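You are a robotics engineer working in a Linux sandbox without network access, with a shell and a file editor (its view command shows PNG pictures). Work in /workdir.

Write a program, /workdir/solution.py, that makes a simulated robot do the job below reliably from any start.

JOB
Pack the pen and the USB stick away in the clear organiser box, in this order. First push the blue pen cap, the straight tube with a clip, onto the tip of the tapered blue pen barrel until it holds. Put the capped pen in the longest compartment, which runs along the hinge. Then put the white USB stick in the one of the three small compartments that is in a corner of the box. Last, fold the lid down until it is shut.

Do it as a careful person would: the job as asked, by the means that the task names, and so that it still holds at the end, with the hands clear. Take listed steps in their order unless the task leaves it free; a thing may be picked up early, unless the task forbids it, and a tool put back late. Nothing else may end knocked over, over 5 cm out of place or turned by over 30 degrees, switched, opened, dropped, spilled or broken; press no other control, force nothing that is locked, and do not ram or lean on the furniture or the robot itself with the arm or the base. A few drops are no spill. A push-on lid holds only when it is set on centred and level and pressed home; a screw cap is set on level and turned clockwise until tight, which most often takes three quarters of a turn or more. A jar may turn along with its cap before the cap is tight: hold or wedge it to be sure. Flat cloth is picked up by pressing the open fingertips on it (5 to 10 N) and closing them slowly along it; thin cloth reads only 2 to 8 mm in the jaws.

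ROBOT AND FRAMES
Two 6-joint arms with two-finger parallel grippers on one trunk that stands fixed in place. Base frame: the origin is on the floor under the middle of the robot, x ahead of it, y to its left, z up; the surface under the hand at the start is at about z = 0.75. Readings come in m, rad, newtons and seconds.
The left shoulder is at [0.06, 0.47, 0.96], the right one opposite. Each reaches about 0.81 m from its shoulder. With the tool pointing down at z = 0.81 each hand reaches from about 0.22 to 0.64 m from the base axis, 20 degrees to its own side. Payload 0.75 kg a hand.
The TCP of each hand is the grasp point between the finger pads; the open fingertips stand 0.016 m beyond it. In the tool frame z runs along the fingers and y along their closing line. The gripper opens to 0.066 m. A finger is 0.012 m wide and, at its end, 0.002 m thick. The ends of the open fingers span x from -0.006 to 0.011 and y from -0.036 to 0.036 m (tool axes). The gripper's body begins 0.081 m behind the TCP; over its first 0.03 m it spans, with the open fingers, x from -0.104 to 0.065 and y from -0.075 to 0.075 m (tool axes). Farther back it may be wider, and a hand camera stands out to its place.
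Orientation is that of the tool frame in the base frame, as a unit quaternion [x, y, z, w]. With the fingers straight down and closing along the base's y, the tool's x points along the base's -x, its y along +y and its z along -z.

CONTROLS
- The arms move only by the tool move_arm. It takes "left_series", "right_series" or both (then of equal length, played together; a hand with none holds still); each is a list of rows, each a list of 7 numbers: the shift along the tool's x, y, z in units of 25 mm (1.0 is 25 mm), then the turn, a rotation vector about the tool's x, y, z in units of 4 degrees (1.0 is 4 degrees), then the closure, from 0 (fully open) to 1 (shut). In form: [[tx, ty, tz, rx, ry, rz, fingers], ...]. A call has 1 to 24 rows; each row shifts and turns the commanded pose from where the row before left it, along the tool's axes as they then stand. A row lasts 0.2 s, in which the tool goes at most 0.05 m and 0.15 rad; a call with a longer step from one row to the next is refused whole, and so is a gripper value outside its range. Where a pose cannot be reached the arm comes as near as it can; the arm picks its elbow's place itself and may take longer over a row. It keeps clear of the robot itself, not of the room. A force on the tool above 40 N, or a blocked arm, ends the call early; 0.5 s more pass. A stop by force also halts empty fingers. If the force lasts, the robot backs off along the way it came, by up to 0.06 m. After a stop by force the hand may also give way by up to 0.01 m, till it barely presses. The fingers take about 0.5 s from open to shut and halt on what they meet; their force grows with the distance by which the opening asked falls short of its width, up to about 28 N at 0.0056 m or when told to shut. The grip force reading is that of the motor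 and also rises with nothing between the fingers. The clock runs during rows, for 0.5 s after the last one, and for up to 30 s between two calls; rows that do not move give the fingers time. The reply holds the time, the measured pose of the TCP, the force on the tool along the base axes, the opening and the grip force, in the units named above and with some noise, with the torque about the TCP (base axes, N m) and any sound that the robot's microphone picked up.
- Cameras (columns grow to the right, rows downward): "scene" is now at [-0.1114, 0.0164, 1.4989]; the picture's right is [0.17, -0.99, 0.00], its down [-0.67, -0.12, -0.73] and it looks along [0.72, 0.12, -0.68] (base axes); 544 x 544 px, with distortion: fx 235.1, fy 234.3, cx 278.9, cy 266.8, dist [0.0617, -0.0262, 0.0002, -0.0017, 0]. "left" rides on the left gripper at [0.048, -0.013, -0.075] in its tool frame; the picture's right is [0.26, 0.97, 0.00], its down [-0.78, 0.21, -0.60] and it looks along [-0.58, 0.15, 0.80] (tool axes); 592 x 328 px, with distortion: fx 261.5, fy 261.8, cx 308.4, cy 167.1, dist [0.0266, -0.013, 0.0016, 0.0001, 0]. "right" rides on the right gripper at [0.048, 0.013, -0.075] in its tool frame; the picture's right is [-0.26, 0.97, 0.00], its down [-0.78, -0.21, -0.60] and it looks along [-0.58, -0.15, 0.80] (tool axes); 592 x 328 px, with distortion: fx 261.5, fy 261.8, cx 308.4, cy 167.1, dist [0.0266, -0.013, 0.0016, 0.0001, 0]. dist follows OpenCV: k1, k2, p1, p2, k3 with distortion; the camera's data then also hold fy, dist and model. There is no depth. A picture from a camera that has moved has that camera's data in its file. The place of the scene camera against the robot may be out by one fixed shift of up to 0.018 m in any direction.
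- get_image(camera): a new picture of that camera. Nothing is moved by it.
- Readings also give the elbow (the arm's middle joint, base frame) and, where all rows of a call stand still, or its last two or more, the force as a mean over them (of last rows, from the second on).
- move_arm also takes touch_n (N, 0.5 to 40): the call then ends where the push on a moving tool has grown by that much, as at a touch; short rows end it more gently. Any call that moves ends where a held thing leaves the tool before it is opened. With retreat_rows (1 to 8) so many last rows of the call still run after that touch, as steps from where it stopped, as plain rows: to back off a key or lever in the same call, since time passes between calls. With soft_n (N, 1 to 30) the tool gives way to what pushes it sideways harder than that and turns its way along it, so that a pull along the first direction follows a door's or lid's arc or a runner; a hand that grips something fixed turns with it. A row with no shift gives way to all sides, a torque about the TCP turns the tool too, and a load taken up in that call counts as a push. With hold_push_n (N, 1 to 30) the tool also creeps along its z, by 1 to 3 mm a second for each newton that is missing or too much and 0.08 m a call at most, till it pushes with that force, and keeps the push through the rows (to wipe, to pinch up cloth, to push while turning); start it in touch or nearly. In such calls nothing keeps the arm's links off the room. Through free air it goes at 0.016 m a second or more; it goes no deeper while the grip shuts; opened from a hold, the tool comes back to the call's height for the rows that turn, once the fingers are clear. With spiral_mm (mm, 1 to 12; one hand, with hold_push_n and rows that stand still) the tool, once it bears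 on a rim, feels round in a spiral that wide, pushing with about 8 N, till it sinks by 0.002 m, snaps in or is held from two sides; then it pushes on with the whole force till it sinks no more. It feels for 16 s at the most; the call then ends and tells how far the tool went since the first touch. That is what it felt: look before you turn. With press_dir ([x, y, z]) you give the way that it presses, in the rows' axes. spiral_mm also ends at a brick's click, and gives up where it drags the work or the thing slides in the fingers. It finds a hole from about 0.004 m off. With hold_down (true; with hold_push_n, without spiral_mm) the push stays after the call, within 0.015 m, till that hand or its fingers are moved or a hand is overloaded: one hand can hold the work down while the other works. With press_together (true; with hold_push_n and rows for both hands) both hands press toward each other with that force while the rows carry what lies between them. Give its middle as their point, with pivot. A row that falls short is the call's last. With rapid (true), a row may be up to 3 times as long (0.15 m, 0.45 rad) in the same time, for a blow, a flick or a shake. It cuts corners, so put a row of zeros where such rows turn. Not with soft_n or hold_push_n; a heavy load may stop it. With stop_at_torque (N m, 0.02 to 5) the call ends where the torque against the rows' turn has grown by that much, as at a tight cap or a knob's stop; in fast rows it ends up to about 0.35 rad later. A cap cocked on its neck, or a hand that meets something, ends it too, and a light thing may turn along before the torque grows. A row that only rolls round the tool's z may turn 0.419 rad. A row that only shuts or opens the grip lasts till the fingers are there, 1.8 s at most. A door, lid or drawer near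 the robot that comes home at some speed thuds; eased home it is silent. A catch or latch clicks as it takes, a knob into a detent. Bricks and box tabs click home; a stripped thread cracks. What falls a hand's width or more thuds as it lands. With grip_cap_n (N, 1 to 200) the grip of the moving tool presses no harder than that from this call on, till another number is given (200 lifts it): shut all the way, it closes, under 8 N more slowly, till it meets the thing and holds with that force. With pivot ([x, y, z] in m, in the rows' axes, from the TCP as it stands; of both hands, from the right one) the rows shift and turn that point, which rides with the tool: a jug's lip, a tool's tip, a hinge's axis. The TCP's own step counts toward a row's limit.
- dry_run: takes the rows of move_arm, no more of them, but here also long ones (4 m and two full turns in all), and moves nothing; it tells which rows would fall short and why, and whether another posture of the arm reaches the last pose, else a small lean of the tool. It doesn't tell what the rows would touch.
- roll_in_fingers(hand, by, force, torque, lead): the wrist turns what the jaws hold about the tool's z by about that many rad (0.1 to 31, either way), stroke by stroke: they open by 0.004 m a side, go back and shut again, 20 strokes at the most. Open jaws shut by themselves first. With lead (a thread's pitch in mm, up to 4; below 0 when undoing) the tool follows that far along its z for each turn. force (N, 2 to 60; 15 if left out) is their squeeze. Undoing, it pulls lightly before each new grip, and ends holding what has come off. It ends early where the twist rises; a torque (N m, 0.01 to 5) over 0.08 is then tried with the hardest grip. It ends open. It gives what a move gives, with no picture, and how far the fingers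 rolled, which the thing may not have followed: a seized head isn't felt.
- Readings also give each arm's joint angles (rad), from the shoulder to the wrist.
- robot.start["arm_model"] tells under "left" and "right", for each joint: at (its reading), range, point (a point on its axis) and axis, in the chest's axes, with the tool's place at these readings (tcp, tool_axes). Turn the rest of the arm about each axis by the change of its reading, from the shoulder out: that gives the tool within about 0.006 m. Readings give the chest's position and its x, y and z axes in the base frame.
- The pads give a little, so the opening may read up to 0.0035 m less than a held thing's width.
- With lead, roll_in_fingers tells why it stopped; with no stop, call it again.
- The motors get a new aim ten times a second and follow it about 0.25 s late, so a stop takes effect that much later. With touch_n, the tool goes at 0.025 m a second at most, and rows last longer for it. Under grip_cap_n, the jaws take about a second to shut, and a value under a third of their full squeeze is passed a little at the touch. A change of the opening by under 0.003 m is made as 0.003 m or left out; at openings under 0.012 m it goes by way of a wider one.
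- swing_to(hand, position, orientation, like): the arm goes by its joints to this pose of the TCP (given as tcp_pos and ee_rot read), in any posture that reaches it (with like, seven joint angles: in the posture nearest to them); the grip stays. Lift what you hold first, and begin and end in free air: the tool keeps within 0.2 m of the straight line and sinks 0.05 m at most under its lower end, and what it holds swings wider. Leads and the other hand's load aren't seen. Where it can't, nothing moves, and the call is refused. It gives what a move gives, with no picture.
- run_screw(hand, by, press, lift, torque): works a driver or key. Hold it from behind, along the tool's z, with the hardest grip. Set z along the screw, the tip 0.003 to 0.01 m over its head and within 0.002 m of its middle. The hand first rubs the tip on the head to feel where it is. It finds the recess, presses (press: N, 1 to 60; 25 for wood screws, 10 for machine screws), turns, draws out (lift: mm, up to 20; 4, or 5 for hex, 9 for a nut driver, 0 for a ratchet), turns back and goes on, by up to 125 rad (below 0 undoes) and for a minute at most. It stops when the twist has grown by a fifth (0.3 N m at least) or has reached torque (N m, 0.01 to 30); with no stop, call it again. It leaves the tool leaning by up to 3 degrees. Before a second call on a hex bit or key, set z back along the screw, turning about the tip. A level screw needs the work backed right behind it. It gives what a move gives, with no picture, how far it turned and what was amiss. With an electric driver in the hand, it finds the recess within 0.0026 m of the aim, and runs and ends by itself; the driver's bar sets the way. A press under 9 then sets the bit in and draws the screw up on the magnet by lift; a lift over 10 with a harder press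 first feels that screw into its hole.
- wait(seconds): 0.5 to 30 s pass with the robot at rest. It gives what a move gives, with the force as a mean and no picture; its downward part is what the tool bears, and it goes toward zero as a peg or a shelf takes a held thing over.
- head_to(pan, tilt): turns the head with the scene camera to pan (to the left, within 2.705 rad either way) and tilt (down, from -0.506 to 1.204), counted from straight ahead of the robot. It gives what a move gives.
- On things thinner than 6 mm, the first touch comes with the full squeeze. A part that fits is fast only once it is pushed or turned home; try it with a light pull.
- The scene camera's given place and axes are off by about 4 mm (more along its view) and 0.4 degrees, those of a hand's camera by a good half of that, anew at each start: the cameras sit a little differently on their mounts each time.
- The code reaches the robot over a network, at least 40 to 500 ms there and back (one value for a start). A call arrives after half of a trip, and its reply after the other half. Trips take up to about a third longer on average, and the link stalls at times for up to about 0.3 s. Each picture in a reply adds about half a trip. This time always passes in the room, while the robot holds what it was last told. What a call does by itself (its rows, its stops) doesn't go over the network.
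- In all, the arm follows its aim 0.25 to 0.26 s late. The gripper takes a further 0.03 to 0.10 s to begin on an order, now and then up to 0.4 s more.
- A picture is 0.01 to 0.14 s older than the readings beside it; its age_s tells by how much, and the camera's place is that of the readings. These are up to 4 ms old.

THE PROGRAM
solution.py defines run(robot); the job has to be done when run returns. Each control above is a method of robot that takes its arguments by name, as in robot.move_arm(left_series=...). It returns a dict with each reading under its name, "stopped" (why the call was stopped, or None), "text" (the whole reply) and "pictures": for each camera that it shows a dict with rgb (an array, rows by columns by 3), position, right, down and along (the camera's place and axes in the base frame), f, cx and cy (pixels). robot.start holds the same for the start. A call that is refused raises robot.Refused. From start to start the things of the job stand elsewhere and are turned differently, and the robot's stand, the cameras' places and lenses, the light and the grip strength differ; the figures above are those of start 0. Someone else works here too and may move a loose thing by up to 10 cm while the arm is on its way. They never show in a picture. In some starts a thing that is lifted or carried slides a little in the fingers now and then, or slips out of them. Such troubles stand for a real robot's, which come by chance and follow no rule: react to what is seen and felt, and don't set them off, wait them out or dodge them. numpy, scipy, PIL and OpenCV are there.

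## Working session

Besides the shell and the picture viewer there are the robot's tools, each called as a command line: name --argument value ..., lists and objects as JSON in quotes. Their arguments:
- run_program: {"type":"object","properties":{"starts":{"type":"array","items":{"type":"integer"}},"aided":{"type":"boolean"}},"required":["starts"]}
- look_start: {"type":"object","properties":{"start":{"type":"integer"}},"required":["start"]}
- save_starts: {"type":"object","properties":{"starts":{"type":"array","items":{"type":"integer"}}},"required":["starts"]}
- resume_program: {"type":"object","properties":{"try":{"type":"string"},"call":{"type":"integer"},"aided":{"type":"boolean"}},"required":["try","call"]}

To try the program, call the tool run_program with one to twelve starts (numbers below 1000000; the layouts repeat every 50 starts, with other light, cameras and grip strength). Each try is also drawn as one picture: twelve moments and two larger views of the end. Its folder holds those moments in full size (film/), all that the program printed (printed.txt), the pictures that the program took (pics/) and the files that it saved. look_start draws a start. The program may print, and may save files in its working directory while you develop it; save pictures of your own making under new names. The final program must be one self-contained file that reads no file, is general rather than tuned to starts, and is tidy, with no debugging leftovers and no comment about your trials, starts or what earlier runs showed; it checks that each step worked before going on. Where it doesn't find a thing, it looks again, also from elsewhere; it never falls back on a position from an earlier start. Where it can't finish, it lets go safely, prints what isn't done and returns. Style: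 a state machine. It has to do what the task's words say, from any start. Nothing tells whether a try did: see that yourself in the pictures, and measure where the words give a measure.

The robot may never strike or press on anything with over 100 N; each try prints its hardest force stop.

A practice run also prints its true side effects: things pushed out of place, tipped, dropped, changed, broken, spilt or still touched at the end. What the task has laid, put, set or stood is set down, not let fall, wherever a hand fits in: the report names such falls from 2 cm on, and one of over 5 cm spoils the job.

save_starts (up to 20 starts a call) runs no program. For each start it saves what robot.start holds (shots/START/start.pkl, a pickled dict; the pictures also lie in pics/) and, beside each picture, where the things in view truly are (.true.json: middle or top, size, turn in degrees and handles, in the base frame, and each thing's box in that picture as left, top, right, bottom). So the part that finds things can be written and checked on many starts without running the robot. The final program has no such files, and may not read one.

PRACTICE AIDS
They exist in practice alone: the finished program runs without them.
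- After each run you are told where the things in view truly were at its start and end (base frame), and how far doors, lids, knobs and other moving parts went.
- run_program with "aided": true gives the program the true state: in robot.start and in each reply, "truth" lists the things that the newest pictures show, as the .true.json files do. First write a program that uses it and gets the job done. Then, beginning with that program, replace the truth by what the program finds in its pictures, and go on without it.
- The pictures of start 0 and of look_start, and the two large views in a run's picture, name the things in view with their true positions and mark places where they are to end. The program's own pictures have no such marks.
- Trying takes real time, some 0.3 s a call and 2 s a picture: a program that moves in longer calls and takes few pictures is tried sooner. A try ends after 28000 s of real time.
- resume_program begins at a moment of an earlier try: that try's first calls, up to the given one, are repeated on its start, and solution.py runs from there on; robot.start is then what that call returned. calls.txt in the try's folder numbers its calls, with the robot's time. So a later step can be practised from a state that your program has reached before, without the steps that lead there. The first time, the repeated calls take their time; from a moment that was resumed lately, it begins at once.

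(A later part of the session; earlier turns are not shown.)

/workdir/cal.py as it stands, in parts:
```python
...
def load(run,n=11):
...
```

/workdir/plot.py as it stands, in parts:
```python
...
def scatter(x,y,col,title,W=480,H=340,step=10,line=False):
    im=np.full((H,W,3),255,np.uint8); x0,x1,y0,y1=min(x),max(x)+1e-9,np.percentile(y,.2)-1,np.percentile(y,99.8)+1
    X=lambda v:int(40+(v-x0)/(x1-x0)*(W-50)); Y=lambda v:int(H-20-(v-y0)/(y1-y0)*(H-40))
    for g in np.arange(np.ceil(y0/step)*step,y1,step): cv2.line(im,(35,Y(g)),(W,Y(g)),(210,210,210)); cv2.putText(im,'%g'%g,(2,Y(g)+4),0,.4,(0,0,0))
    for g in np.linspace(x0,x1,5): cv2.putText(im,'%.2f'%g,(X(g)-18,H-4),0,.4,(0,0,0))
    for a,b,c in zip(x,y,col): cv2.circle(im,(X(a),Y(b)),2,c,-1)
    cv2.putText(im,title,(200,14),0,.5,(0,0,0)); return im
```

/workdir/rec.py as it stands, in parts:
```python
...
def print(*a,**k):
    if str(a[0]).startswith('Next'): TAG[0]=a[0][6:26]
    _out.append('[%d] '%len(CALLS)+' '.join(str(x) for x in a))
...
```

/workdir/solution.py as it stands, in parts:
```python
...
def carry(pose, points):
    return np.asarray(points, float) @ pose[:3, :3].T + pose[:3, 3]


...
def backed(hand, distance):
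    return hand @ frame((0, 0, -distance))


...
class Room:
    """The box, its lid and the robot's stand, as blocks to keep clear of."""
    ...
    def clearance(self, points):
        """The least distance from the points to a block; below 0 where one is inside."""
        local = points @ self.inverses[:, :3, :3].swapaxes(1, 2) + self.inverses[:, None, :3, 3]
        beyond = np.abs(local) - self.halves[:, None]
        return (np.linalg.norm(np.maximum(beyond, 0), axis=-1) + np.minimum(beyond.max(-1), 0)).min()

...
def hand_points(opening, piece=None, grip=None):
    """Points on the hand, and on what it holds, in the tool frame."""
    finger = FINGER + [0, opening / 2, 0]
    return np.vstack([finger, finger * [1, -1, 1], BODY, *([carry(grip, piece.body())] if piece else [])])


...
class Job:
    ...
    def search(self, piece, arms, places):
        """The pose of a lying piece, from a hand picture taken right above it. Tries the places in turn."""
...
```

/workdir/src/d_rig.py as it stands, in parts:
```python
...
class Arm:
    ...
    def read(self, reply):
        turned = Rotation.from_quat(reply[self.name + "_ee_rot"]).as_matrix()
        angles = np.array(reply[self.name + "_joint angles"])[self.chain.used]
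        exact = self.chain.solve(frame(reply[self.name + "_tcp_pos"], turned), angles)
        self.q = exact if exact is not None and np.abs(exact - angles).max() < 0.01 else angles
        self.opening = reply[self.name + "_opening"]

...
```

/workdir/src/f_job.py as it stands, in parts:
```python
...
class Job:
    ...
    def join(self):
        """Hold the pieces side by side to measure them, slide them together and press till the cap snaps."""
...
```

```bash
cd /workdir; cp v/final_038.py solution.py; ls runs/043_start0/; cat > y1.py <<'E'
import pickle,re,numpy as np,importlib.util
import solution as S
out=pickle.load(open('runs/043_start0/probe.pkl','rb'))
pts=S.hand_points(0.066*0.58)
room=S.Room(np.array([2.0,0,0]),90)
rows=[]
for name,poses,text in out:
    m=re.search(r"row (\d+): ([^;]*); short by ([\d.]+)",text)
    c=[room.clearance(S.carry(p,pts)) for p in poses]
    if m:
        k=int(m.group(1))-1
        k=min(k,22)
        cloud=S.carry(poses[k],pts)
        inv,half=room.inverses[0],room.halves[0]
        loc=S.carry(inv,cloud); b=np.abs(loc)-half
        d=np.linalg.norm(np.maximum(b,0),axis=-1)+np.minimum(b.max(-1),0)
        i=d.argmin()
        rows.append((c[k],name,k,m.group(2),m.group(3),cloud[i].round(3),pts[i].round(3),poses[k][:3,3].round(3)))
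    else:
        rows.append((min(c),name,-1,text[:30],'',None,None,poses[-1][:3,3].round(3)))
rows.sort(key=lambda r:r[0])
for r in rows:
    if r[2]>=0 or r[0]<0.04: print('%.3f'%r[0],*r[1:])
E
python3 y1.py | awk '{print}' | cut -c1-170
```

```text
calls.txt
film
film.png
pics
printed.txt
probe.pkl
solution.py
-0.025 right 21 the arm would meet the robot's body 0.007 [ 0.111 -0.029  0.805] [-0.122  0.028 -0.085] [ 0.258 -0.026  0.77 ]
-0.024 right 17 the arm would meet the robot's body 0.005 [ 0.113 -0.078  0.806] [-0.122 -0.028 -0.085] [ 0.244 -0.151  0.784]
-0.022 right -1 every row is in reach  None None [ 0.237 -0.096  0.766]
-0.021 right 22 the arm would meet the robot's body 0.005 [ 0.132 -0.009  0.809] [-0.122 -0.028 -0.085] [ 0.25  -0.094  0.766]
-0.017 left 16 the arm would meet the robot's body 0.005 [ 0.137 -0.034  0.813] [ 0.067 -0.035 -0.07 ] [0.219 0.023 0.787]
-0.013 left 16 the arm would meet the robot's body 0.005 [0.152 0.24  0.814] [ 0.067  0.023 -0.07 ] [0.237 0.197 0.787]
-0.012 left 15 the arm would meet the robot's body 0.004 [0.153 0.257 0.815] [-0.122  0.017 -0.085] [0.245 0.141 0.79 ]
-0.008 left 20 the arm would meet the robot's body 0.006 [0.148 0.151 0.822] [ 0.067 -0.035 -0.07 ] [0.238 0.166 0.774]
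-0.008 left 0 the arm would meet the robot's body 0.019 [ 0.157 -0.047  0.822] [0.008 0.024 0.01 ] [ 0.175 -0.056  0.84 ]
-0.007 left 0 the arm would meet the robot's body 0.034 [0.157 0.359 0.823] [-0.008 -0.024  0.01 ] [0.16  0.339 0.841]
-0.007 left 0 the arm would meet the robot's body 0.011 [0.143 0.018 0.823] [-0.006 -0.021  0.016] [0.159 0.012 0.844]
-0.007 left 0 the arm would meet the robot's body 0.009 [0.153 0.054 0.823] [-0.006 -0.021  0.016] [0.152 0.035 0.842]
-0.007 left 0 the arm would meet the robot's body 0.01 [ 0.15  -0.001  0.823] [-0.006 -0.021  0.016] [ 0.156 -0.016  0.845]
-0.006 right 14 the arm would meet the robot's body 0.007 [ 0.159 -0.179  0.822] [ 0.067  0.    -0.07 ] [ 0.247 -0.208  0.793]
-0.006 right 13 the arm would meet the robot's body 0.007 [ 0.127 -0.035  0.824] [-0.122 -0.028 -0.085] [ 0.238 -0.136  0.799]
-0.004 left 1 the arm would meet the robot's body 0.005 [0.161 0.113 0.825] [-0.006 -0.021  0.016] [0.161 0.092 0.842]
-0.004 left -1 every row is in reach  None None [0.254 0.084 0.766]
-0.004 left 0 the arm would meet the robot's body 0.011 [ 0.141 -0.026  0.826] [0.006 0.021 0.016] [ 0.156 -0.032  0.848]
-0.004 left 0 the arm would meet the robot's body 0.012 [0.159 0.27  0.826] [-0.006 -0.021  0.016] [0.175 0.272 0.848]
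-0.003 left -1 every row is in reach  None None [0.236 0.198 0.766]
-0.003 right 2 the arm would meet the robot's body 0.005 [ 0.161 -0.104  0.827] [-0.006  0.021  0.016] [ 0.18  -0.1    0.845]
-0.003 left 0 the arm would meet the robot's body 0.009 [0.148 0.08  0.827] [0.006 0.021 0.016] [0.162 0.072 0.849]
-0.003 right 0 the arm would meet the robot's body 0.003 [ 0.159 -0.038  0.827] [-0.006 -0.021  0.016] [ 0.178 -0.037  0.847]
-0.002 left 2 the arm would meet the robot's body 0.006 [0.163 0.132 0.827] [ 0.006 -0.021  0.016] [0.183 0.133 0.845]
-0.002 right 3 the arm would meet the robot's body 0.006 [ 0.161 -0.038  0.828] [ 0.007 -0.023  0.013] [ 0.177 -0.02   0.841]
-0.002 right 1 the arm would meet the robot's body 0.004 [ 0.162 -0.124  0.828] [-0.006  0.021  0.016] [ 0.181 -0.122  0.847]
-0.002 left 0 joint 6 at its end (1 is at the shoulder) 0.122 [0.148 0.242 0.828] [-0.006  0.021  0.016] [0.153 0.261 0.848]
-0.002 left 3 the arm would meet the robot's body 0.005 [0.163 0.121 0.827] [-0.008 -0.024  0.01 ] [0.189 0.113 0.833]
-0.002 right 2 the arm would meet the robot's body 0.006 [ 0.163 -0.306  0.827] [-0.007  0.023  0.013] [ 0.179 -0.287  0.839]
-0.001 left 22 the arm would meet the robot's body 0.003 [0.163 0.231 0.829] [ 0.022 -0.075 -0.074] [0.249 0.217 0.766]
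-0.001 right -1 every row is in reach  None None [ 0.215 -0.274  0.766]
-0.001 right -1 every row is in reach  None None [ 0.246 -0.188  0.766]
-0.000 left 22 the arm would meet the robot's body 0.006 [0.164 0.047 0.83 ] [ 0.022 -0.075 -0.083] [0.252 0.013 0.766]
-0.000 left 0 the arm would meet the robot's body 0.01 [0.16  0.269 0.83 ] [ 0.006 -0.021  0.016] [0.171 0.282 0.851]
-0.000 right 0 the arm would meet the robot's body 0.012 [0.164 0.003 0.83 ] [ 0.011 -0.027  0.004] [0.184 0.02  0.842]
-0.000 right 0 the arm would meet the robot's body 0.008 [ 0.164 -0.002  0.83 ] [ 0.008 -0.019  0.01 ] [0.159 0.015 0.845]
0.000 right 11 the arm would meet the robot's body 0.007 [ 0.064 -0.075  0.83 ] [-0.122 -0.028 -0.085] [ 0.209 -0.111  0.806]
0.000 right 0 the arm would meet the robot's body 0.003 [ 0.149 -0.058  0.83 ] [ 0.006 -0.019  0.016] [ 0.16  -0.04   0.845]
0.000 left 1 the arm would meet the robot's body 0.005 [0.165 0.199 0.829] [0.006 0.021 0.016] [0.186 0.195 0.846]
0.000 left -1 every row is in reach  None None [0.253 0.195 0.766]
0.000 left -1 every row is in reach  None None [ 0.247 -0.046  0.766]
0.000 left 2 the arm would meet the robot's body 0.006 [0.165 0.067 0.83 ] [0.007 0.023 0.013] [0.187 0.072 0.845]
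0.000 right 0 the arm would meet the robot's body 0.014 [ 0.165 -0.182  0.83 ] [ 0.013 -0.03  -0.002] [ 0.19  -0.164  0.842]
0.001 right 1 the arm would meet the robot's body 0.004 [0.166 0.007 0.83 ] [-0.008  0.024  0.01 ] [0.172 0.028 0.845]
0.001 right 13 the arm would meet the robot's body 0.006 [ 0.158 -0.158  0.831] [ 0.067 -0.035 -0.07 ] [ 0.231 -0.092  0.798]
0.001 left 0 the arm would meet the robot's body 0.005 [0.158 0.206 0.831] [ 0.006 -0.021  0.016] [0.172 0.195 0.851]
0.001 left 3 the arm would meet the robot's body 0.006 [0.166 0.199 0.829] [-0.008 -0.024  0.01 ] [0.191 0.199 0.838]
0.001 right 8 the arm would meet the robot's body 0.006 [ 0.165 -0.077  0.831] [-0.023 -0.043 -0.029] [ 0.195 -0.123  0.818]
0.001 right 0 the arm would meet the robot's body 0.015 [ 0.165 -0.249  0.831] [ 0.009 -0.025  0.007] [ 0.172 -0.226  0.847]
0.002 right 0 the arm would meet the robot's body 0.012 [ 0.167 -0.08   0.83 ] [ 0.009 -0.025  0.007] [ 0.189 -0.072  0.846]
0.002 left 9 the arm would meet the robot's body 0.006 [0.166 0.019 0.832] [ 0.027 -0.047 -0.038] [0.211 0.064 0.815]
0.002 left 17 the arm would meet the robot's body 0.003 [0.165 0.121 0.832] [ 0.067  0.023 -0.07 ] [0.234 0.175 0.784]
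0.002 right 7 the arm would meet the robot's body 0.006 [ 0.166 -0.215  0.832] [-0.019  0.037 -0.017] [ 0.193 -0.18   0.822]
0.002 right 0 the arm would meet the robot's body 0.013 [ 0.165 -0.028  0.832] [0.012 0.028 0.001] [ 0.19  -0.042  0.844]
0.003 right -1 every row is in reach  None None [ 0.226 -0.142  0.766]
0.003 right -1 every row is in reach  None None [ 0.248 -0.109  0.766]
0.003 left 1 the arm would meet the robot's body 0.004 [0.166 0.149 0.833] [-0.013 -0.03  -0.002] [0.185 0.124 0.84 ]
0.003 right 0 the arm would meet the robot's body 0.011 [ 0.168 -0.15   0.832] [0.009 0.025 0.007] [ 0.174 -0.174  0.845]
0.003 left 1 the arm would meet the robot's body 0.005 [0.167 0.114 0.833] [-0.008 -0.024  0.01 ] [0.19  0.119 0.847]
0.003 right -1 every row is in reach  None None [ 0.252 -0.1    0.766]
0.004 left 10 the arm would meet the robot's body 0.005 [0.168 0.157 0.832] [-0.021 -0.04  -0.023] [0.199 0.122 0.813]
0.004 left 4 the arm would meet the robot's body 0.006 [ 0.167 -0.005  0.833] [-0.02  -0.038 -0.02 ] [ 0.212 -0.021  0.831]
0.004 left 12 the arm would meet the robot's body 0.006 [0.168 0.063 0.832] [ 0.028 -0.019 -0.044] [0.205 0.094 0.803]
0.004 right 9 the arm would meet the robot's body 0.007 [ 0.167 -0.1    0.834] [ 0.021 -0.04  -0.023] [ 0.197 -0.063  0.816]
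0.004 right 12 the arm would meet the robot's body 0.004 [ 0.169 -0.275  0.831] [-0.024  0.044 -0.032] [ 0.203 -0.233  0.805]
0.004 right 7 the arm would meet the robot's body 0.006 [ 0.169 -0.255  0.832] [-0.017  0.036 -0.014] [ 0.205 -0.239  0.819]
0.004 left 1 the arm would meet the robot's body 0.003 [0.168 0.141 0.833] [ 0.007 -0.023  0.013] [0.188 0.148 0.849]
0.004 left 3 the arm would meet the robot's body 0.005 [0.169 0.23  0.832] [ 0.008 -0.024  0.01 ] [0.196 0.233 0.837]
0.005 right 12 the arm would meet the robot's body 0.004 [0.169 0.042 0.832] [ 0.022  0.041 -0.026] [0.196 0.004 0.806]
0.005 left 7 the arm would meet the robot's body 0.005 [0.129 0.209 0.835] [ 0.067 -0.035 -0.07 ] [0.223 0.247 0.817]
0.005 left 2 the arm would meet the robot's body 0.003 [0.169 0.007 0.832] [-0.009  0.025  0.007] [0.196 0.004 0.842]
0.005 left 15 the arm would meet the robot's body 0.004 [0.154 0.021 0.835] [ 0.067 -0.035 -0.07 ] [ 0.242 -0.012  0.792]
0.005 left 11 the arm would meet the robot's body 0.003 [0.17  0.022 0.832] [ 0.024  0.044 -0.032] [ 0.198 -0.025  0.808]
0.005 left 17 the arm would meet the robot's body 0.004 [0.155 0.21  0.835] [-0.122  0.028 -0.085] [0.236 0.327 0.785]
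0.005 left -1 every row is in reach  None None [0.25  0.311 0.766]
0.006 left 9 the arm would meet the robot's body 0.005 [0.169 0.003 0.834] [ 0.019 -0.037 -0.017] [0.2   0.028 0.814]
0.006 right 6 the arm would meet the robot's body 0.003 [ 0.169 -0.113  0.834] [ 0.019  0.037 -0.017] [ 0.19  -0.152  0.827]
0.006 right -1 every row is in reach  None None [ 0.259 -0.059  0.766]
0.006 left 14 the arm would meet the robot's body 0.004 [0.171 0.093 0.832] [-0.028 -0.047 -0.047] [0.223 0.058 0.796]
0.006 left -1 every row is in reach  None None [0.244 0.07  0.766]
0.006 right 17 the arm would meet the robot's body 0.005 [0.163 0.015 0.836] [ 0.067 -0.012 -0.07 ] [ 0.232 -0.031  0.785]
0.006 left -1 every row is in reach  None None [0.238 0.285 0.766]
0.006 right 3 the arm would meet the robot's body 0.007 [ 0.171 -0.065  0.833] [ 0.009 -0.025  0.007] [ 0.195 -0.053  0.841]
0.007 left 21 the arm would meet the robot's body 0.005 [0.172 0.16  0.826] [ 0.022 -0.075 -0.074] [0.258 0.191 0.77 ]
0.007 right 15 the arm would meet the robot's body 0.006 [ 0.152 -0.12   0.837] [ 0.067 -0.035 -0.07 ] [ 0.244 -0.132  0.793]
0.007 right 1 the arm would meet the robot's body 0.006 [ 0.169 -0.122  0.836] [0.011 0.027 0.004] [ 0.189 -0.14   0.844]
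0.007 right -1 every row is in reach  None None [ 0.246 -0.088  0.766]
0.007 right 9 the arm would meet the robot's body 0.006 [ 0.171 -0.117  0.834] [-0.016  0.034 -0.011] [ 0.201 -0.1    0.816]
0.007 right 21 the arm would meet the robot's body 0.003 [ 0.171 -0.141  0.834] [ 0.022 -0.075 -0.083] [ 0.257 -0.179  0.77 ]
0.007 left 17 the arm would meet the robot's body 0.005 [0.169 0.16  0.836] [ 0.067  0.012 -0.07 ] [0.236 0.21  0.785]
0.008 left 4 the arm would meet the robot's body 0.007 [0.172 0.139 0.832] [0.009 0.025 0.007] [0.199 0.146 0.837]
0.008 right 1 the arm would meet the robot's body 0.004 [ 0.171 -0.073  0.834] [0.008 0.024 0.01 ] [ 0.179 -0.095  0.848]
0.008 right 1 the arm would meet the robot's body 0.003 [ 0.171 -0.288  0.835] [-0.011  0.027  0.004] [ 0.191 -0.27   0.845]
0.008 right 15 the arm would meet the robot's body 0.005 [ 0.173 -0.107  0.832] [ 0.027  0.047 -0.038] [ 0.226 -0.114  0.793]
0.008 left 0 the arm would meet the robot's body 0.009 [0.173 0.16  0.833] [0.007 0.023 0.013] [0.193 0.153 0.849]
0.008 right 0 the arm would meet the robot's body 0.003 [ 0.171 -0.105  0.836] [-0.008  0.024  0.01 ] [ 0.193 -0.103  0.851]
0.009 right 16 the arm would meet the robot's body 0.007 [ 0.173 -0.02   0.833] [-0.027  0.047 -0.038] [0.206 0.015 0.788]
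0.009 left 7 the arm would meet the robot's body 0.006 [0.17  0.223 0.837] [-0.022 -0.041 -0.026] [0.218 0.202 0.824]
0.009 right 2 the arm would meet the robot's body 0.005 [ 0.173 -0.172  0.834] [ 0.009 -0.025  0.007] [ 0.2   -0.175  0.841]
0.009 left 0 the arm would meet the robot's body 0.006 [0.171 0.12  0.836] [ 0.013  0.03  -0.002] [0.197 0.102 0.846]
0.009 left -1 every row is in reach  None None [0.251 0.312 0.766]
0.009 left -1 every row is in reach  None None [0.258 0.157 0.766]
0.009 left 20 the arm would meet the robot's body 0.006 [0.174 0.23  0.821] [ 0.028  0.047 -0.041] [0.2   0.187 0.774]
0.009 right 15 the arm would meet the robot's body 0.004 [ 0.174 -0.302  0.831] [ 0.028 -0.047 -0.041] [ 0.216 -0.263  0.794]
0.009 right 1 the arm would meet the robot's body 0.005 [ 0.173 -0.197  0.835] [ 0.008 -0.024  0.01 ] [ 0.195 -0.191  0.849]
0.009 left 11 the arm would meet the robot's body 0.004 [ 0.173 -0.005  0.835] [ 0.024 -0.044 -0.032] [0.225 0.008 0.81 ]
0.009 left 6 the arm would meet the robot's body 0.006 [0.17  0.293 0.838] [-0.022 -0.041 -0.026] [0.222 0.288 0.826]
0.010 left -1 every row is in reach  None None [ 0.228 -0.012  0.766]
0.010 left 4 the arm would meet the robot's body 0.006 [0.173 0.102 0.836] [ 0.015  0.033 -0.008] [0.207 0.086 0.834]
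0.010 right 0 the arm would meet the robot's body 0.005 [ 0.173 -0.076  0.836] [ 0.008 -0.024  0.01 ] [ 0.195 -0.081  0.851]
0.010 right 5 the arm would meet the robot's body 0.005 [ 0.175 -0.003  0.833] [-0.011  0.027  0.004] [ 0.204 -0.003  0.831]
0.010 right 18 the arm would meet the robot's body 0.006 [ 0.163 -0.266  0.84 ] [ 0.067 -0.035 -0.07 ] [ 0.231 -0.317  0.781]
0.010 right 15 the arm would meet the robot's body 0.006 [0.175 0.037 0.832] [ 0.027 -0.047 -0.038] [0.23  0.039 0.794]
0.011 right 2 the arm would meet the robot's body 0.005 [ 0.174 -0.057  0.835] [0.009 0.025 0.007] [ 0.2   -0.051  0.845]
0.011 left 2 the arm would meet the robot's body 0.006 [ 0.173 -0.009  0.837] [0.011 0.027 0.004] [ 0.195 -0.027  0.845]
0.011 left -1 every row is in reach  None None [0.236 0.295 0.766]
0.011 left -1 every row is in reach  None None [0.229 0.321 0.766]
0.011 right 3 the arm would meet the robot's body 0.003 [ 0.174 -0.059  0.836] [0.011 0.027 0.004] [ 0.2   -0.072  0.836]
0.011 left 1 the arm would meet the robot's body 0.005 [ 0.173 -0.004  0.838] [ 0.015  0.033 -0.008] [ 0.209 -0.     0.841]
0.011 right 0 joint 6 at its end (1 is at the shoulder) 0.091 [ 0.174 -0.132  0.837] [-0.007 -0.023  0.013] [ 0.183 -0.155  0.849]
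0.011 right 14 the arm would meet the robot's body 0.005 [ 0.176 -0.145  0.831] [ 0.023  0.043 -0.029] [ 0.21  -0.174  0.796]
0.011 right 16 the arm would meet the robot's body 0.006 [ 0.176 -0.146  0.833] [ 0.027  0.047 -0.038] [ 0.209 -0.18   0.787]
0.011 left 3 the arm would meet the robot's body 0.005 [0.173 0.097 0.838] [ 0.016  0.034 -0.011] [0.212 0.095 0.832]
0.011 right 13 the arm would meet the robot's body 0.004 [ 0.175 -0.289  0.836] [ 0.023  0.043 -0.029] [ 0.219 -0.295  0.801]
0.011 right 5 the arm would meet the robot's body 0.006 [0.175 0.01  0.836] [ 0.014 -0.031 -0.005] [0.2   0.034 0.833]
0.011 left 16 the arm would meet the robot's body 0.006 [0.176 0.186 0.833] [ 0.025 -0.046 -0.035] [0.221 0.187 0.789]
0.012 left 5 the arm would meet the robot's body 0.006 [ 0.173 -0.017  0.838] [ 0.016  0.034 -0.011] [ 0.212 -0.018  0.829]
0.012 right 3 the arm would meet the robot's body 0.005 [ 0.176 -0.056  0.836] [0.009 0.025 0.007] [ 0.203 -0.058  0.841]
0.012 left 5 the arm would meet the robot's body 0.004 [ 0.176 -0.049  0.834] [ 0.011 -0.027  0.004] [ 0.2   -0.032  0.832]
0.012 right -1 every row is in reach  None None [ 0.253 -0.115  0.766]
0.012 right 0 the arm would meet the robot's body 0.003 [ 0.176 -0.221  0.834] [0.006 0.021 0.016] [ 0.196 -0.229  0.851]
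0.012 right 9 the arm would meet the robot's body 0.004 [ 0.176 -0.103  0.835] [ 0.02   0.038 -0.02 ] [ 0.208 -0.132  0.816]
0.012 right 2 the arm would meet the robot's body 0.005 [ 0.175 -0.31   0.836] [-0.008  0.024  0.01 ] [ 0.201 -0.308  0.845]
0.012 left 19 the arm would meet the robot's body 0.005 [0.177 0.281 0.765] [0.006 0.021 0.016] [0.191 0.261 0.777]
0.013 right 12 the arm would meet the robot's body 0.007 [ 0.177 -0.15   0.833] [ 0.019 -0.037 -0.017] [ 0.207 -0.134  0.804]
0.013 left 18 the arm would meet the robot's body 0.004 [0.178 0.025 0.826] [ 0.027  0.047 -0.038] [ 0.217 -0.002  0.78 ]
0.013 left 2 the arm would meet the robot's body 0.007 [ 0.175 -0.04   0.838] [-0.013 -0.03  -0.002] [ 0.207 -0.035  0.844]
0.013 right 11 the arm would meet the robot's body 0.005 [ 0.176 -0.03   0.837] [ 0.027  0.047 -0.038] [ 0.229 -0.051  0.804]
0.014 right 4 the arm would meet the robot's body 0.003 [ 0.178 -0.051  0.834] [0.009 0.025 0.007] [ 0.205 -0.045  0.837]
0.014 right 16 the arm would meet the robot's body 0.004 [0.178 0.049 0.832] [-0.024  0.044 -0.032] [0.219 0.046 0.789]
0.014 right -1 every row is in reach  None None [ 0.218 -0.341  0.766]
0.014 left 2 the arm would meet the robot's body 0.006 [0.177 0.103 0.837] [0.011 0.027 0.004] [0.196 0.083 0.845]
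0.014 left 17 the arm would meet the robot's body 0.006 [0.179 0.332 0.831] [-0.024 -0.044 -0.032] [0.216 0.326 0.785]
0.014 left 4 the arm would meet the robot's body 0.004 [0.179 0.291 0.833] [ 0.014  0.031 -0.005] [0.203 0.267 0.832]
0.014 right 7 the arm would meet the robot's body 0.004 [ 0.176 -0.138  0.839] [-0.02   0.038 -0.02 ] [ 0.219 -0.153  0.824]
0.014 left 15 the arm would meet the robot's body 0.006 [0.16  0.088 0.844] [-0.024 -0.075 -0.074] [0.245 0.046 0.793]
0.014 left 3 the arm would meet the robot's body 0.006 [0.178 0.03  0.836] [-0.013  0.03  -0.002] [0.207 0.015 0.835]
0.015 left 1 the arm would meet the robot's body 0.004 [0.178 0.062 0.837] [0.008 0.024 0.01 ] [0.203 0.063 0.848]
0.015 right -1 every row is in reach  None None [ 0.213 -0.084  0.766]
0.015 right 18 the arm would meet the robot's body 0.007 [0.157 0.03  0.845] [ 0.022 -0.075 -0.074] [0.24  0.003 0.782]
0.015 left 16 the arm would meet the robot's body 0.005 [0.179 0.035 0.835] [ 0.027 -0.047 -0.038] [0.226 0.024 0.79 ]
0.015 left -1 every row is in reach  None None [0.259 0.293 0.766]
0.015 right 8 the arm would meet the robot's body 0.006 [ 0.179 -0.113  0.837] [ 0.02   0.038 -0.02 ] [ 0.219 -0.094  0.821]
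0.015 right -1 every row is in reach  None None [ 0.241 -0.06   0.766]
0.015 left 2 the arm would meet the robot's body 0.006 [0.179 0.296 0.836] [-0.008  0.024  0.01 ] [0.204 0.288 0.845]
0.016 left 12 the arm would meet the robot's body 0.007 [0.18  0.195 0.835] [ 0.027 -0.047 -0.038] [0.225 0.159 0.803]
0.016 left -1 every row is in reach  None None [0.209 0.148 0.766]
0.016 left 4 the arm would meet the robot's body 0.004 [0.179 0.2   0.837] [ 0.013  0.03  -0.002] [0.208 0.186 0.837]
0.016 left 11 the arm would meet the robot's body 0.004 [0.181 0.201 0.83 ] [ 0.016 -0.034 -0.011] [0.206 0.22  0.806]
0.016 right -1 every row is in reach  None None [ 0.253 -0.199  0.766]
0.016 right -1 every row is in reach  None None [ 0.233 -0.091  0.766]
0.016 left 0 the arm would meet the robot's body 0.005 [0.179 0.158 0.838] [ 0.009 -0.025  0.007] [0.204 0.164 0.849]
0.016 left 21 the arm would meet the robot's body 0.003 [0.181 0.108 0.821] [ 0.028  0.047 -0.041] [0.225 0.096 0.77 ]
0.016 right 5 the arm would meet the robot's body 0.005 [ 0.18  -0.36   0.837] [ 0.013  0.03  -0.002] [ 0.211 -0.368  0.83 ]
0.016 right 0 the arm would meet the robot's body 0.004 [ 0.176 -0.08   0.842] [-0.013  0.03  -0.002] [ 0.205 -0.092  0.85 ]
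0.016 right 11 the arm would meet the robot's body 0.004 [ 0.181 -0.204  0.835] [-0.022 -0.041 -0.026] [ 0.22  -0.181  0.807]
0.016 right 2 the arm would meet the robot's body 0.006 [ 0.179 -0.088  0.839] [ 0.013  0.03  -0.002] [ 0.211 -0.083  0.842]
0.016 left 18 the arm would meet the robot's body 0.006 [0.181 0.327 0.834] [ 0.027  0.047 -0.038] [0.22  0.33  0.781]
0.016 left 16 the arm would meet the robot's body 0.004 [0.181 0.316 0.83 ] [-0.028 -0.047 -0.047] [0.24  0.302 0.79 ]
0.017 left 14 the arm would meet the robot's body 0.004 [0.181 0.33  0.833] [ 0.027 -0.047 -0.038] [0.232 0.307 0.797]
0.017 right 4 the arm would meet the robot's body 0.006 [ 0.178 -0.295  0.841] [-0.015 -0.033 -0.008] [ 0.214 -0.286  0.837]
0.017 left 13 the arm would meet the robot's body 0.006 [0.181 0.334 0.833] [ 0.02  -0.038 -0.02 ] [0.214 0.341 0.799]
0.017 right 10 the arm would meet the robot's body 0.004 [ 0.181 -0.082  0.833] [ 0.017  0.036 -0.014] [ 0.214 -0.092  0.809]
0.017 left 18 the arm would meet the robot's body 0.005 [0.171 0.224 0.846] [-0.001 -0.075 -0.074] [0.241 0.179 0.782]
0.017 left 8 the arm would meet the robot's body 0.004 [0.18  0.35  0.838] [ 0.017 -0.036 -0.014] [0.217 0.346 0.819]
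0.017 right 0 the arm would meet the robot's body 0.004 [ 0.178 -0.117  0.841] [-0.012  0.028  0.001] [ 0.204 -0.129  0.851]
0.017 right 0 the arm would meet the robot's body 0.003 [ 0.18  -0.233  0.837] [ 0.009 -0.025  0.007] [ 0.207 -0.24   0.844]
0.017 right -1 every row is in reach  None None [ 0.242 -0.17   0.766]
0.017 left 7 the arm would meet the robot's body 0.007 [0.179 0.31  0.84 ] [ 0.019  0.037 -0.017] [0.22  0.305 0.823]
0.018 left 14 the arm would meet the robot's body 0.006 [0.159 0.261 0.848] [ 0.022  0.075 -0.074] [0.25  0.233 0.797]
0.018 left -1 every row is in reach  None None [0.244 0.199 0.766]
0.018 right 19 the arm would meet the robot's body 0.005 [ 0.183 -0.058  0.832] [ 0.027 -0.047 -0.038] [ 0.218 -0.055  0.776]
0.018 right 7 the arm would meet the robot's body 0.004 [0.182 0.05  0.836] [ 0.014  0.031 -0.005] [0.214 0.057 0.825]
0.018 right -1 every row is in reach  None None [ 0.232 -0.176  0.766]
0.019 right 7 the arm would meet the robot's body 0.003 [ 0.182 -0.326  0.839] [ 0.016 -0.034 -0.011] [ 0.218 -0.321  0.825]
0.019 right 22 the arm would meet the robot's body 0.005 [ 0.184 -0.032  0.815] [-0.027 -0.047 -0.038] [ 0.223 -0.013  0.766]
0.019 right 4 the arm would meet the robot's body 0.003 [0.183 0.015 0.837] [-0.012  0.028  0.001] [0.211 0.004 0.836]
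0.019 right 1 the arm would meet the robot's body 0.004 [ 0.179 -0.253  0.843] [ 0.013  0.03  -0.002] [ 0.211 -0.248  0.846]
0.019 left 0 the arm would meet the robot's body 0.031 [0.176 0.36  0.846] [-0.016  0.034 -0.011] [0.215 0.364 0.844]
0.019 left 8 the arm would meet the robot's body 0.004 [0.182 0.27  0.838] [-0.016 -0.034 -0.011] [0.217 0.28  0.821]
0.019 left 3 the arm would meet the robot's body 0.004 [0.183 0.267 0.835] [ 0.008 -0.024  0.01 ] [0.209 0.26  0.841]
0.019 left -1 every row is in reach  None None [0.22  0.29  0.766]
0.019 right -1 every row is in reach  None None [ 0.247 -0.147  0.766]
0.019 right 10 the arm would meet the robot's body 0.005 [ 0.183 -0.354  0.837] [-0.02   0.038 -0.02 ] [ 0.224 -0.362  0.813]
0.020 left -1 every row is in reach  None None [0.249 0.285 0.766]
0.020 right 20 the arm would meet the robot's body 0.006 [ 0.165 -0.095  0.85 ] [ 0.022  0.075 -0.074] [ 0.235 -0.066  0.773]
0.020 right 7 the arm would meet the robot's body 0.004 [ 0.184 -0.329  0.835] [ 0.014  0.031 -0.005] [ 0.216 -0.333  0.822]
0.020 left 5 the arm would meet the robot's body 0.006 [0.184 0.118 0.834] [ 0.011 -0.027  0.004] [0.213 0.114 0.828]
0.020 left -1 every row is in reach  None None [0.209 0.104 0.766]
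0.020 right -1 every row is in reach  None None [0.258 0.024 0.766]
0.020 left -1 every row is in reach  None None [0.205 0.171 0.766]
0.021 left 2 the arm would meet the robot's body 0.004 [0.186 0.237 0.834] [ 0.008 -0.024  0.01 ] [0.213 0.237 0.835]
0.021 left -1 every row is in reach  None None [ 0.25  -0.026  0.766]
0.021 right -1 every row is in reach  None None [ 0.26  -0.246  0.766]
0.022 right -1 every row is in reach  None None [ 0.238 -0.296  0.766]
0.022 right -1 every row is in reach  None None [ 0.227 -0.35   0.766]
0.022 left 5 the arm would meet the robot's body 0.005 [0.187 0.232 0.834] [ 0.011 -0.027  0.004] [0.214 0.226 0.827]
0.022 right -1 every row is in reach  None None [ 0.26  -0.124  0.766]
0.023 right -1 every row is in reach  None None [ 0.255 -0.121  0.766]
0.023 left -1 every row is in reach  None None [0.227 0.028 0.766]
0.023 left -1 every row is in reach  None None [0.258 0.059 0.766]
0.023 left -1 every row is in reach  None None [0.234 0.232 0.766]
0.024 right -1 every row is in reach  None None [ 0.237 -0.08   0.766]
0.024 left -1 every row is in reach  None None [0.242 0.149 0.766]
0.024 right -1 every row is in reach  None None [ 0.247 -0.173  0.766]
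0.025 right -1 every row is in reach  None None [ 0.25  -0.064  0.766]
0.025 left -1 every row is in reach  None None [0.256 0.078 0.766]
0.025 left -1 every row is in reach  None None [0.209 0.244 0.766]
0.025 right -1 every row is in reach  None None [ 0.255 -0.144  0.766]
0.025 left 0 joint 6 at its end (1 is at the shoulder) 0.13 [ 0.179 -0.042  0.851] [-0.023  0.043 -0.029] [ 0.219 -0.002  0.844]
0.025 left -1 every row is in reach  None None [0.24  0.057 0.766]
0.026 left -1 every row is in reach  None None [0.258 0.308 0.766]
0.027 right 0 joint 6 at its end (1 is at the shoulder) 0.123 [ 0.182 -0.315  0.851] [-0.02  -0.038 -0.02 ] [ 0.212 -0.351  0.843]
0.027 right -1 every row is in reach  None None [ 0.218 -0.117  0.766]
0.027 left -1 every row is in reach  None None [0.224 0.254 0.766]
0.028 left -1 every row is in reach  None None [0.243 0.001 0.766]
0.028 left -1 every row is in reach  None None [0.23  0.01  0.766]
0.028 right -1 every row is in reach  None None [ 0.222 -0.225  0.766]
0.029 left -1 every row is in reach  None None [0.221 0.284 0.766]
0.029 right -1 every row is in reach  None None [ 0.237 -0.19   0.766]
0.029 left -1 every row is in reach  None None [0.238 0.031 0.766]
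0.029 right -1 every row is in reach  None None [ 0.237 -0.352  0.766]
0.031 right -1 every row is in reach  None None [ 0.237 -0.084  0.766]
0.032 right -1 every row is in reach  None None [ 0.245 -0.292  0.766]
0.034 right -1 every row is in reach  None None [ 0.234 -0.202  0.766]
0.034 right -1 every row is in reach  None None [ 0.248 -0.068  0.766]
0.034 left -1 every row is in reach  None None [ 0.235 -0.015  0.766]
0.034 right -1 every row is in reach  None None [ 0.235 -0.265  0.766]
0.035 right -1 every row is in reach  None None [ 0.238 -0.139  0.766]
0.036 left -1 every row is in reach  None None [0.255 0.231 0.766]
0.037 left -1 every row is in reach  None None [0.236 0.266 0.766]
0.037 right -1 every row is in reach  None None [ 0.244 -0.048  0.766]
0.038 left 0 the arm would meet the other arm 0.07 [ 0.197 -0.053  0.85 ] [-0.014 -0.031 -0.005] [ 0.229 -0.039  0.85 ]
0.038 left -1 every row is in reach  None None [0.244 0.145 0.766]
0.039 left -1 every row is in reach  None None [0.256 0.1   0.766]
0.040 left -1 every row is in reach  None None [0.252 0.043 0.766]
0.054 right 0 joint 6 at its end (1 is at the shoulder) 0.094 [ 0.208 -0.24   0.863] [-0.022  0.041 -0.026] [ 0.234 -0.196  0.85 ]
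```

```bash
cd /workdir; cat > y2.py <<'E'
import pickle,re,numpy as np,itertools,math
import solution as S
out=pickle.load(open('runs/043_start0/probe.pkl','rb'))
def edges(part):
    return np.vstack([np.linspace(a, b, 2 + int(math.dist(a, b) / 0.004)) for a, b in itertools.combinations(itertools.product(*zip(*part)), 2) if np.count_nonzero(np.subtract(a, b)) == 1])
parts = dict(rail=((-0.024, -0.075, -0.1), (0.022, 0.075, -0.074)), cam=((0.022, -0.035, -0.1), (0.067, 0.035, -0.07)),
             br=((-0.122, -0.028, -0.15), (-0.024, 0.028, -0.085)), wr=((-0.04, -0.035, -0.23), (0.035, 0.035, -0.1)))
P={k:edges(v) for k,v in parts.items()}
f=S.FINGER+[0,0.066*0.58/2,0]; P['fin']=np.vstack([f,f*[1,-1,1]])
def cl(c,X=0.165,Z=0.83):
    b=c[:,[0,2]]-[X,Z]
    return (np.linalg.norm(np.maximum(b,0),axis=-1)+np.minimum(b.max(-1),0)).min()
B=[];F=[]
for name,poses,text in out:
    m=re.search(r"row (\d+): ([^;]*); short by ([\d.]+)",text)
    if m:
        if 'body' not in m.group(2): continue
        k=int(m.group(1))-1
        if k==0: continue
        p=S.backed(poses[k],float(m.group(3)))
        B.append((name,p,[cl(S.carry(p,P[q])) for q in P]))
    else:
        F.append((name,poses[-1],np.min([[cl(S.carry(p,P[q])) for q in P] for p in poses],0)))
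b=np.array([x[2] for x in B]); f=np.array([x[2] for x in F])
print(list(P)); np.set_printoptions(precision=3,suppress=True,linewidth=150)
print('min over blocked',b.min(0),'min over free',f.min(0))
print('5% ',np.percentile(np.r_[b,f],5,axis=0))
for q,i in zip(P,range(5)):
    o=[x for x in B if np.argmin(np.array(x[2])+[0,0.005,0.03,0,0.002])==i]
    v=np.sort([x[2][i] for x in o]); print(q,len(o),v if len(v)<25 else np.percentile(v,[0,10,25,50,75,90,100]))
for x in B:
    if x[2][2]<0.012: print(x[0],np.array(x[2]),x[1][:3,3],x[1][2,:3])
print()
for x in F:
    if x[2][2]<0.012: print(x[0],np.array(x[2]),x[1][:3,3],x[1][2,:3])
E
python3 y2.py; grep -h "truly, at the start" -r runs/*/printed.txt 2>/dev/null | head -2; ls shots | wc -l; ls shots/0
```

```text
['rail', 'cam', 'br', 'wr', 'fin']
min over blocked [-0.001 -0.013 -0.02   0.021 -0.001] min over free [-0.001 -0.004 -0.022  0.027  0.013]
5%  [0.011 0.009 0.007 0.032 0.003]
rail 6 [-0.001  0.002  0.006  0.007  0.012  0.022]
cam 6 [-0.013 -0.012 -0.006 -0.003  0.005  0.009]
br 3 [-0.02  -0.019 -0.011]
wr 0 []
fin 120 [-0.001  0.004  0.007  0.014  0.018  0.02   0.024]
left [0.032 0.063 0.011 0.052 0.006] [0.222 0.058 0.8  ] [ 0.322  0.    -0.947]
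left [0.033 0.068 0.009 0.051 0.015] [0.236 0.326 0.789] [ 0.236 -0.122 -0.964]
right [0.032 0.065 0.001 0.049 0.009] [ 0.235 -0.134  0.805] [ 0.421  0.    -0.907]
right [ 0.02   0.076 -0.019  0.021  0.029] [ 0.255 -0.027  0.776] [ 0.301 -0.242 -0.923]
right [0.039 0.062 0.006 0.055 0.003] [ 0.206 -0.111  0.812] [ 0.429  0.    -0.903]
left [ 0.034  0.073 -0.011  0.046  0.022] [0.245 0.143 0.794] [ 0.433  0.242 -0.868]
right [ 0.012  0.07  -0.016  0.024  0.02 ] [ 0.249 -0.093  0.771] [ 0.309  0.    -0.951]
right [ 0.032  0.076 -0.02   0.029  0.023] [ 0.242 -0.149  0.788] [ 0.385  0.242 -0.891]
right [0.045 0.075 0.011 0.056 0.007] [ 0.204 -0.237  0.824] [ 0.417  0.242 -0.876]

right [0.006 0.064 0.006 0.04  0.029] [ 0.259 -0.059  0.766] [ 0.09  -0.122 -0.988]
right [ 0.018  0.068 -0.022  0.029  0.017] [ 0.237 -0.096  0.766] [ 0.253  0.242 -0.937]
right [0.003 0.054 0.003 0.037 0.023] [ 0.248 -0.109  0.766] [ 0.214  0.    -0.977]
left [0.02  0.077 0.006 0.028 0.027] [0.244 0.07  0.766] [ 0.047  0.242 -0.969]
left [0.037 0.091 0.    0.053 0.041] [0.253 0.195 0.766] [ 0.12  -0.242 -0.963]
right [-0.001  0.053  0.01   0.032  0.024] [ 0.246 -0.188  0.766] [ 0.469 -0.122 -0.875]
right [0.032 0.075 0.003 0.032 0.023] [ 0.226 -0.142  0.766] [ 0.073  0.242 -0.968]
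30
pics
start.pkl
```

```bash
cd /workdir; cat >> y2.py <<'E'
print('----')
# support-function view: direction from the stand's edge, in the tool frame
rows=[]
for name,p,c in B:
    inv=np.linalg.inv(p)
    # nearest point of the stand's edge line to the tool's z axis
    ys=np.linspace(-0.15,0.15,301)+p[1,3]
    E=S.carry(inv,np.c_[np.full(301,0.165),ys,np.full(301,0.83)])
    i=np.argmin(np.hypot(E[:,0],E[:,1])); e=E[i]
    rows.append((math.degrees(math.atan2(e[1]*(1),e[0])),math.hypot(e[0],e[1]),e[2],name=='left',c[4],c[0],c[1]))
rows=np.array(rows)
import matplotlib; matplotlib.use('Agg'); import matplotlib.pyplot as plt
fig,ax=plt.subplots(1,2,figsize=(13,6))
s=ax[0].scatter(rows[:,1],-rows[:,2],c=np.abs(rows[:,0]),cmap='jet'); plt.colorbar(s); ax[0].grid(); ax[0].set_xlabel('radius'); ax[0].set_ylabel('height above tcp')
s=ax[1].scatter(rows[:,0],rows[:,4],c=-rows[:,2],cmap='jet'); plt.colorbar(s); ax[1].grid(); ax[1].set_xlabel('azimuth'); ax[1].set_ylabel('finger clearance')
plt.savefig('v/berth.png',dpi=70)
E
python3 y2.py | tail -3
```

```text
right [-0.001  0.053  0.01   0.032  0.024] [ 0.246 -0.188  0.766] [ 0.469 -0.122 -0.875]
right [0.032 0.075 0.003 0.032 0.023] [ 0.226 -0.142  0.766] [ 0.073  0.242 -0.968]
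----Traceback (most recent call last):
  File "/workdir/y2.py", line 47, in <module>
    import matplotlib; matplotlib.use('Agg'); import matplotlib.pyplot as plt
    ^^^^^^^^^^^^^^^^^
ModuleNotFoundError: No module named 'matplotlib'
```

View /workdir/v/berth.png

```text
The path /workdir/v/berth.png does not exist. Please provide a valid path.
```

```bash
cd /workdir; python3 - <<'E'
s=open('y2.py').read()
s=s[:s.index("import matplotlib")]
s=s.replace("for x in B:\n    if x[2][2]<0.012: print","for x in []:\n    if x[2][2]<0.012: print").replace("for x in F:\n    if x[2][2]<0.012: print","for x in []:\n    if x[2][2]<0.012: print")
s+='''
for lo,hi in ((0,25),(25,50),(50,70),(70,110),(110,130),(130,155),(155,181)):
    r=rows[(np.abs(rows[:,0])>=lo)&(np.abs(rows[:,0])<hi)]
    r=r[np.argsort(-r[:,2])]
    print(lo,hi,' '.join('(%d:%d)'%(-1000*x[2],1000*x[1]) for x in r))
'''
open('y2.py','w').write(s)
E
python3 y2.py | tail -8; python3 - <<'E'
import json,glob,numpy as np
xs={}
for f in glob.glob('/workdir/shots/*/pics/*scene*.true.json')+glob.glob('/workdir/shots/*/*scene*.true.json'):
    d=json.load(open(f))
    for t in (d if isinstance(d,list) else d.get('things',d)):
        if 'middle' in t: xs.setdefault(t['name'],[]).append(t['middle'][0])
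for k,v in xs.items(): print(k,len(v),np.sort(v)[:8].round(3),max(v))
E
```

```text
----
0 25 (-19:17) (-18:32) (-14:36) (-11:34) (6:23) (13:27) (15:34) (18:31) (19:31) (23:39) (30:51) (31:31) (31:46) (36:42) (39:48) (51:45) (58:33) (65:57) (66:47) (68:53)
25 50 (-17:31) (-15:13) (-14:30) (-11:43) (-10:27) (-8:34) (-8:35) (0:47) (2:40) (2:44) (3:48) (14:52) (17:56) (22:55) (23:57) (28:65) (34:59) (50:64) (50:59) (52:65) (53:64) (54:64)
50 70 (-27:43) (-20:38) (-19:25) (-19:19) (-18:37) (-18:33) (-10:50) (-8:45) (-3:45) (-2:53) (0:46) (0:53) (0:55) (0:53) (3:46) (4:57) (22:64) (23:67) (25:62) (30:64) (42:67) (43:71) (48:73) (70:83)
70 110 (-21:38) (-20:42) (-20:22) (-19:45) (-19:33) (-19:26) (-18:18) (-18:23) (-18:40) (-18:47) (-17:32) (-17:29) (-15:25) (-15:36) (-15:38) (-15:44) (-13:38) (-13:31) (-11:47) (-10:44) (-9:47) (-6:49) (-6:49) (-2:52) (4:54) (5:53) (8:58) (10:59) (14:62) (26:65) (26:68) (28:68) (42:72) (47:75) (49:68) (71:74) (71:82) (78:76)
110 130 (-22:35) (-19:16) (-10:23) (19:63) (22:62) (47:73) (49:76)
130 155 (-17:1) (-11:15) (-8:29) (5:37) (12:50) (13:42) (15:52) (17:35) (19:52) (43:70) (49:69) (49:66) (50:55)
155 181 (-15:11) (-3:22) (11:23) (16:23) (17:30) (28:31) (33:29) (46:44) (69:58) (81:63) (83:64)
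```

```bash
cd /workdir; cat >> y2.py <<'E'
print('====')
f=S.FINGER+[0,0.033,0]; W=np.vstack([f,f*[1,-1,1]])
bb=np.array([cl(S.carry(p,W)) for n,p,c in B]); ff=np.array([cl(S.carry(p,W)) for n,p,c in F])
print('blocked',np.percentile(bb,[0,10,25,50,75,90,95,100])); print('free',np.sort(ff)[:14])
for n,p,c in B:
    if cl(S.carry(p,W))>0.011: print(n,'%.3f'%cl(S.carry(p,W)),np.array(c))
E
python3 y2.py | sed -n '/====/,$p'; ls shots/0/pics | head; python3 -c "
import json,glob
f=glob.glob('/workdir/shots/0/pics/*scene*true*')[0]; print(open(f).read()[:600])"
```

```text
====
blocked [-0.003  0.001  0.003  0.006  0.008  0.011  0.014  0.026]
free [0.008 0.009 0.009 0.009 0.01  0.01  0.011 0.011 0.011 0.012 0.013 0.013 0.013 0.014]
left 0.013 [0.044 0.037 0.086 0.068 0.015]
right 0.021 [0.007 0.044 0.06  0.05  0.035]
left 0.016 [0.006 0.026 0.068 0.049 0.029]
right 0.026 [ 0.02   0.076 -0.019  0.021  0.029]
left 0.012 [0.076 0.089 0.072 0.099 0.024]
left 0.018 [ 0.027 -0.013  0.073  0.026  0.019]
left 0.014 [ 0.019 -0.003  0.074  0.035  0.017]
left 0.011 [0.073 0.07  0.099 0.1   0.018]
right 0.011 [0.078 0.057 0.107 0.097 0.019]
left 0.012 [0.084 0.082 0.109 0.114 0.017]
left 0.011 [ 0.034  0.073 -0.011  0.046  0.022]
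right 0.014 [ 0.012  0.07  -0.016  0.024  0.02 ]
right 0.024 [ 0.036 -0.006  0.084  0.034  0.025]
right 0.021 [ 0.032  0.076 -0.02   0.029  0.023]
left 0.012 [-0.001  0.023  0.061  0.034  0.025]
left 0.011 [0.072 0.09  0.09  0.101 0.023]
000_left.json
000_left.png
000_left.true.json
000_right.json
000_right.png
000_right.true.json
000_scene.json
000_scene.png
000_scene.true.json
{"time_s": 0.0, "things": [{"name": "pen barrel", "centre": [0.29, 0.0, 0.756], "size": [0.012, 0.012, 0.076], "yaw": -90.0, "tilt": 90, "foot_top_z": [0.75, 0.762], "box": [305, 339, 309, 360]}, {"name": "organiser's long back compartment", "top": [0.504, 0.018, 0.752], "size": [0.231, 0.096], "yaw": -90.0}, {"name": "wide USB stick", "centre": [0.364, -0.149, 0.755], "size": [0.061, 0.024, 0.011], "yaw": -48.0, "tilt": 0, "foot_top_z": [0.75, 0.761], "box": [345, 332, 361, 344]}, {"name": "organiser's right small compartment", "top": [0.411, -0.056, 0.752], "size": [0.082, 0.086], "yaw": -90
```

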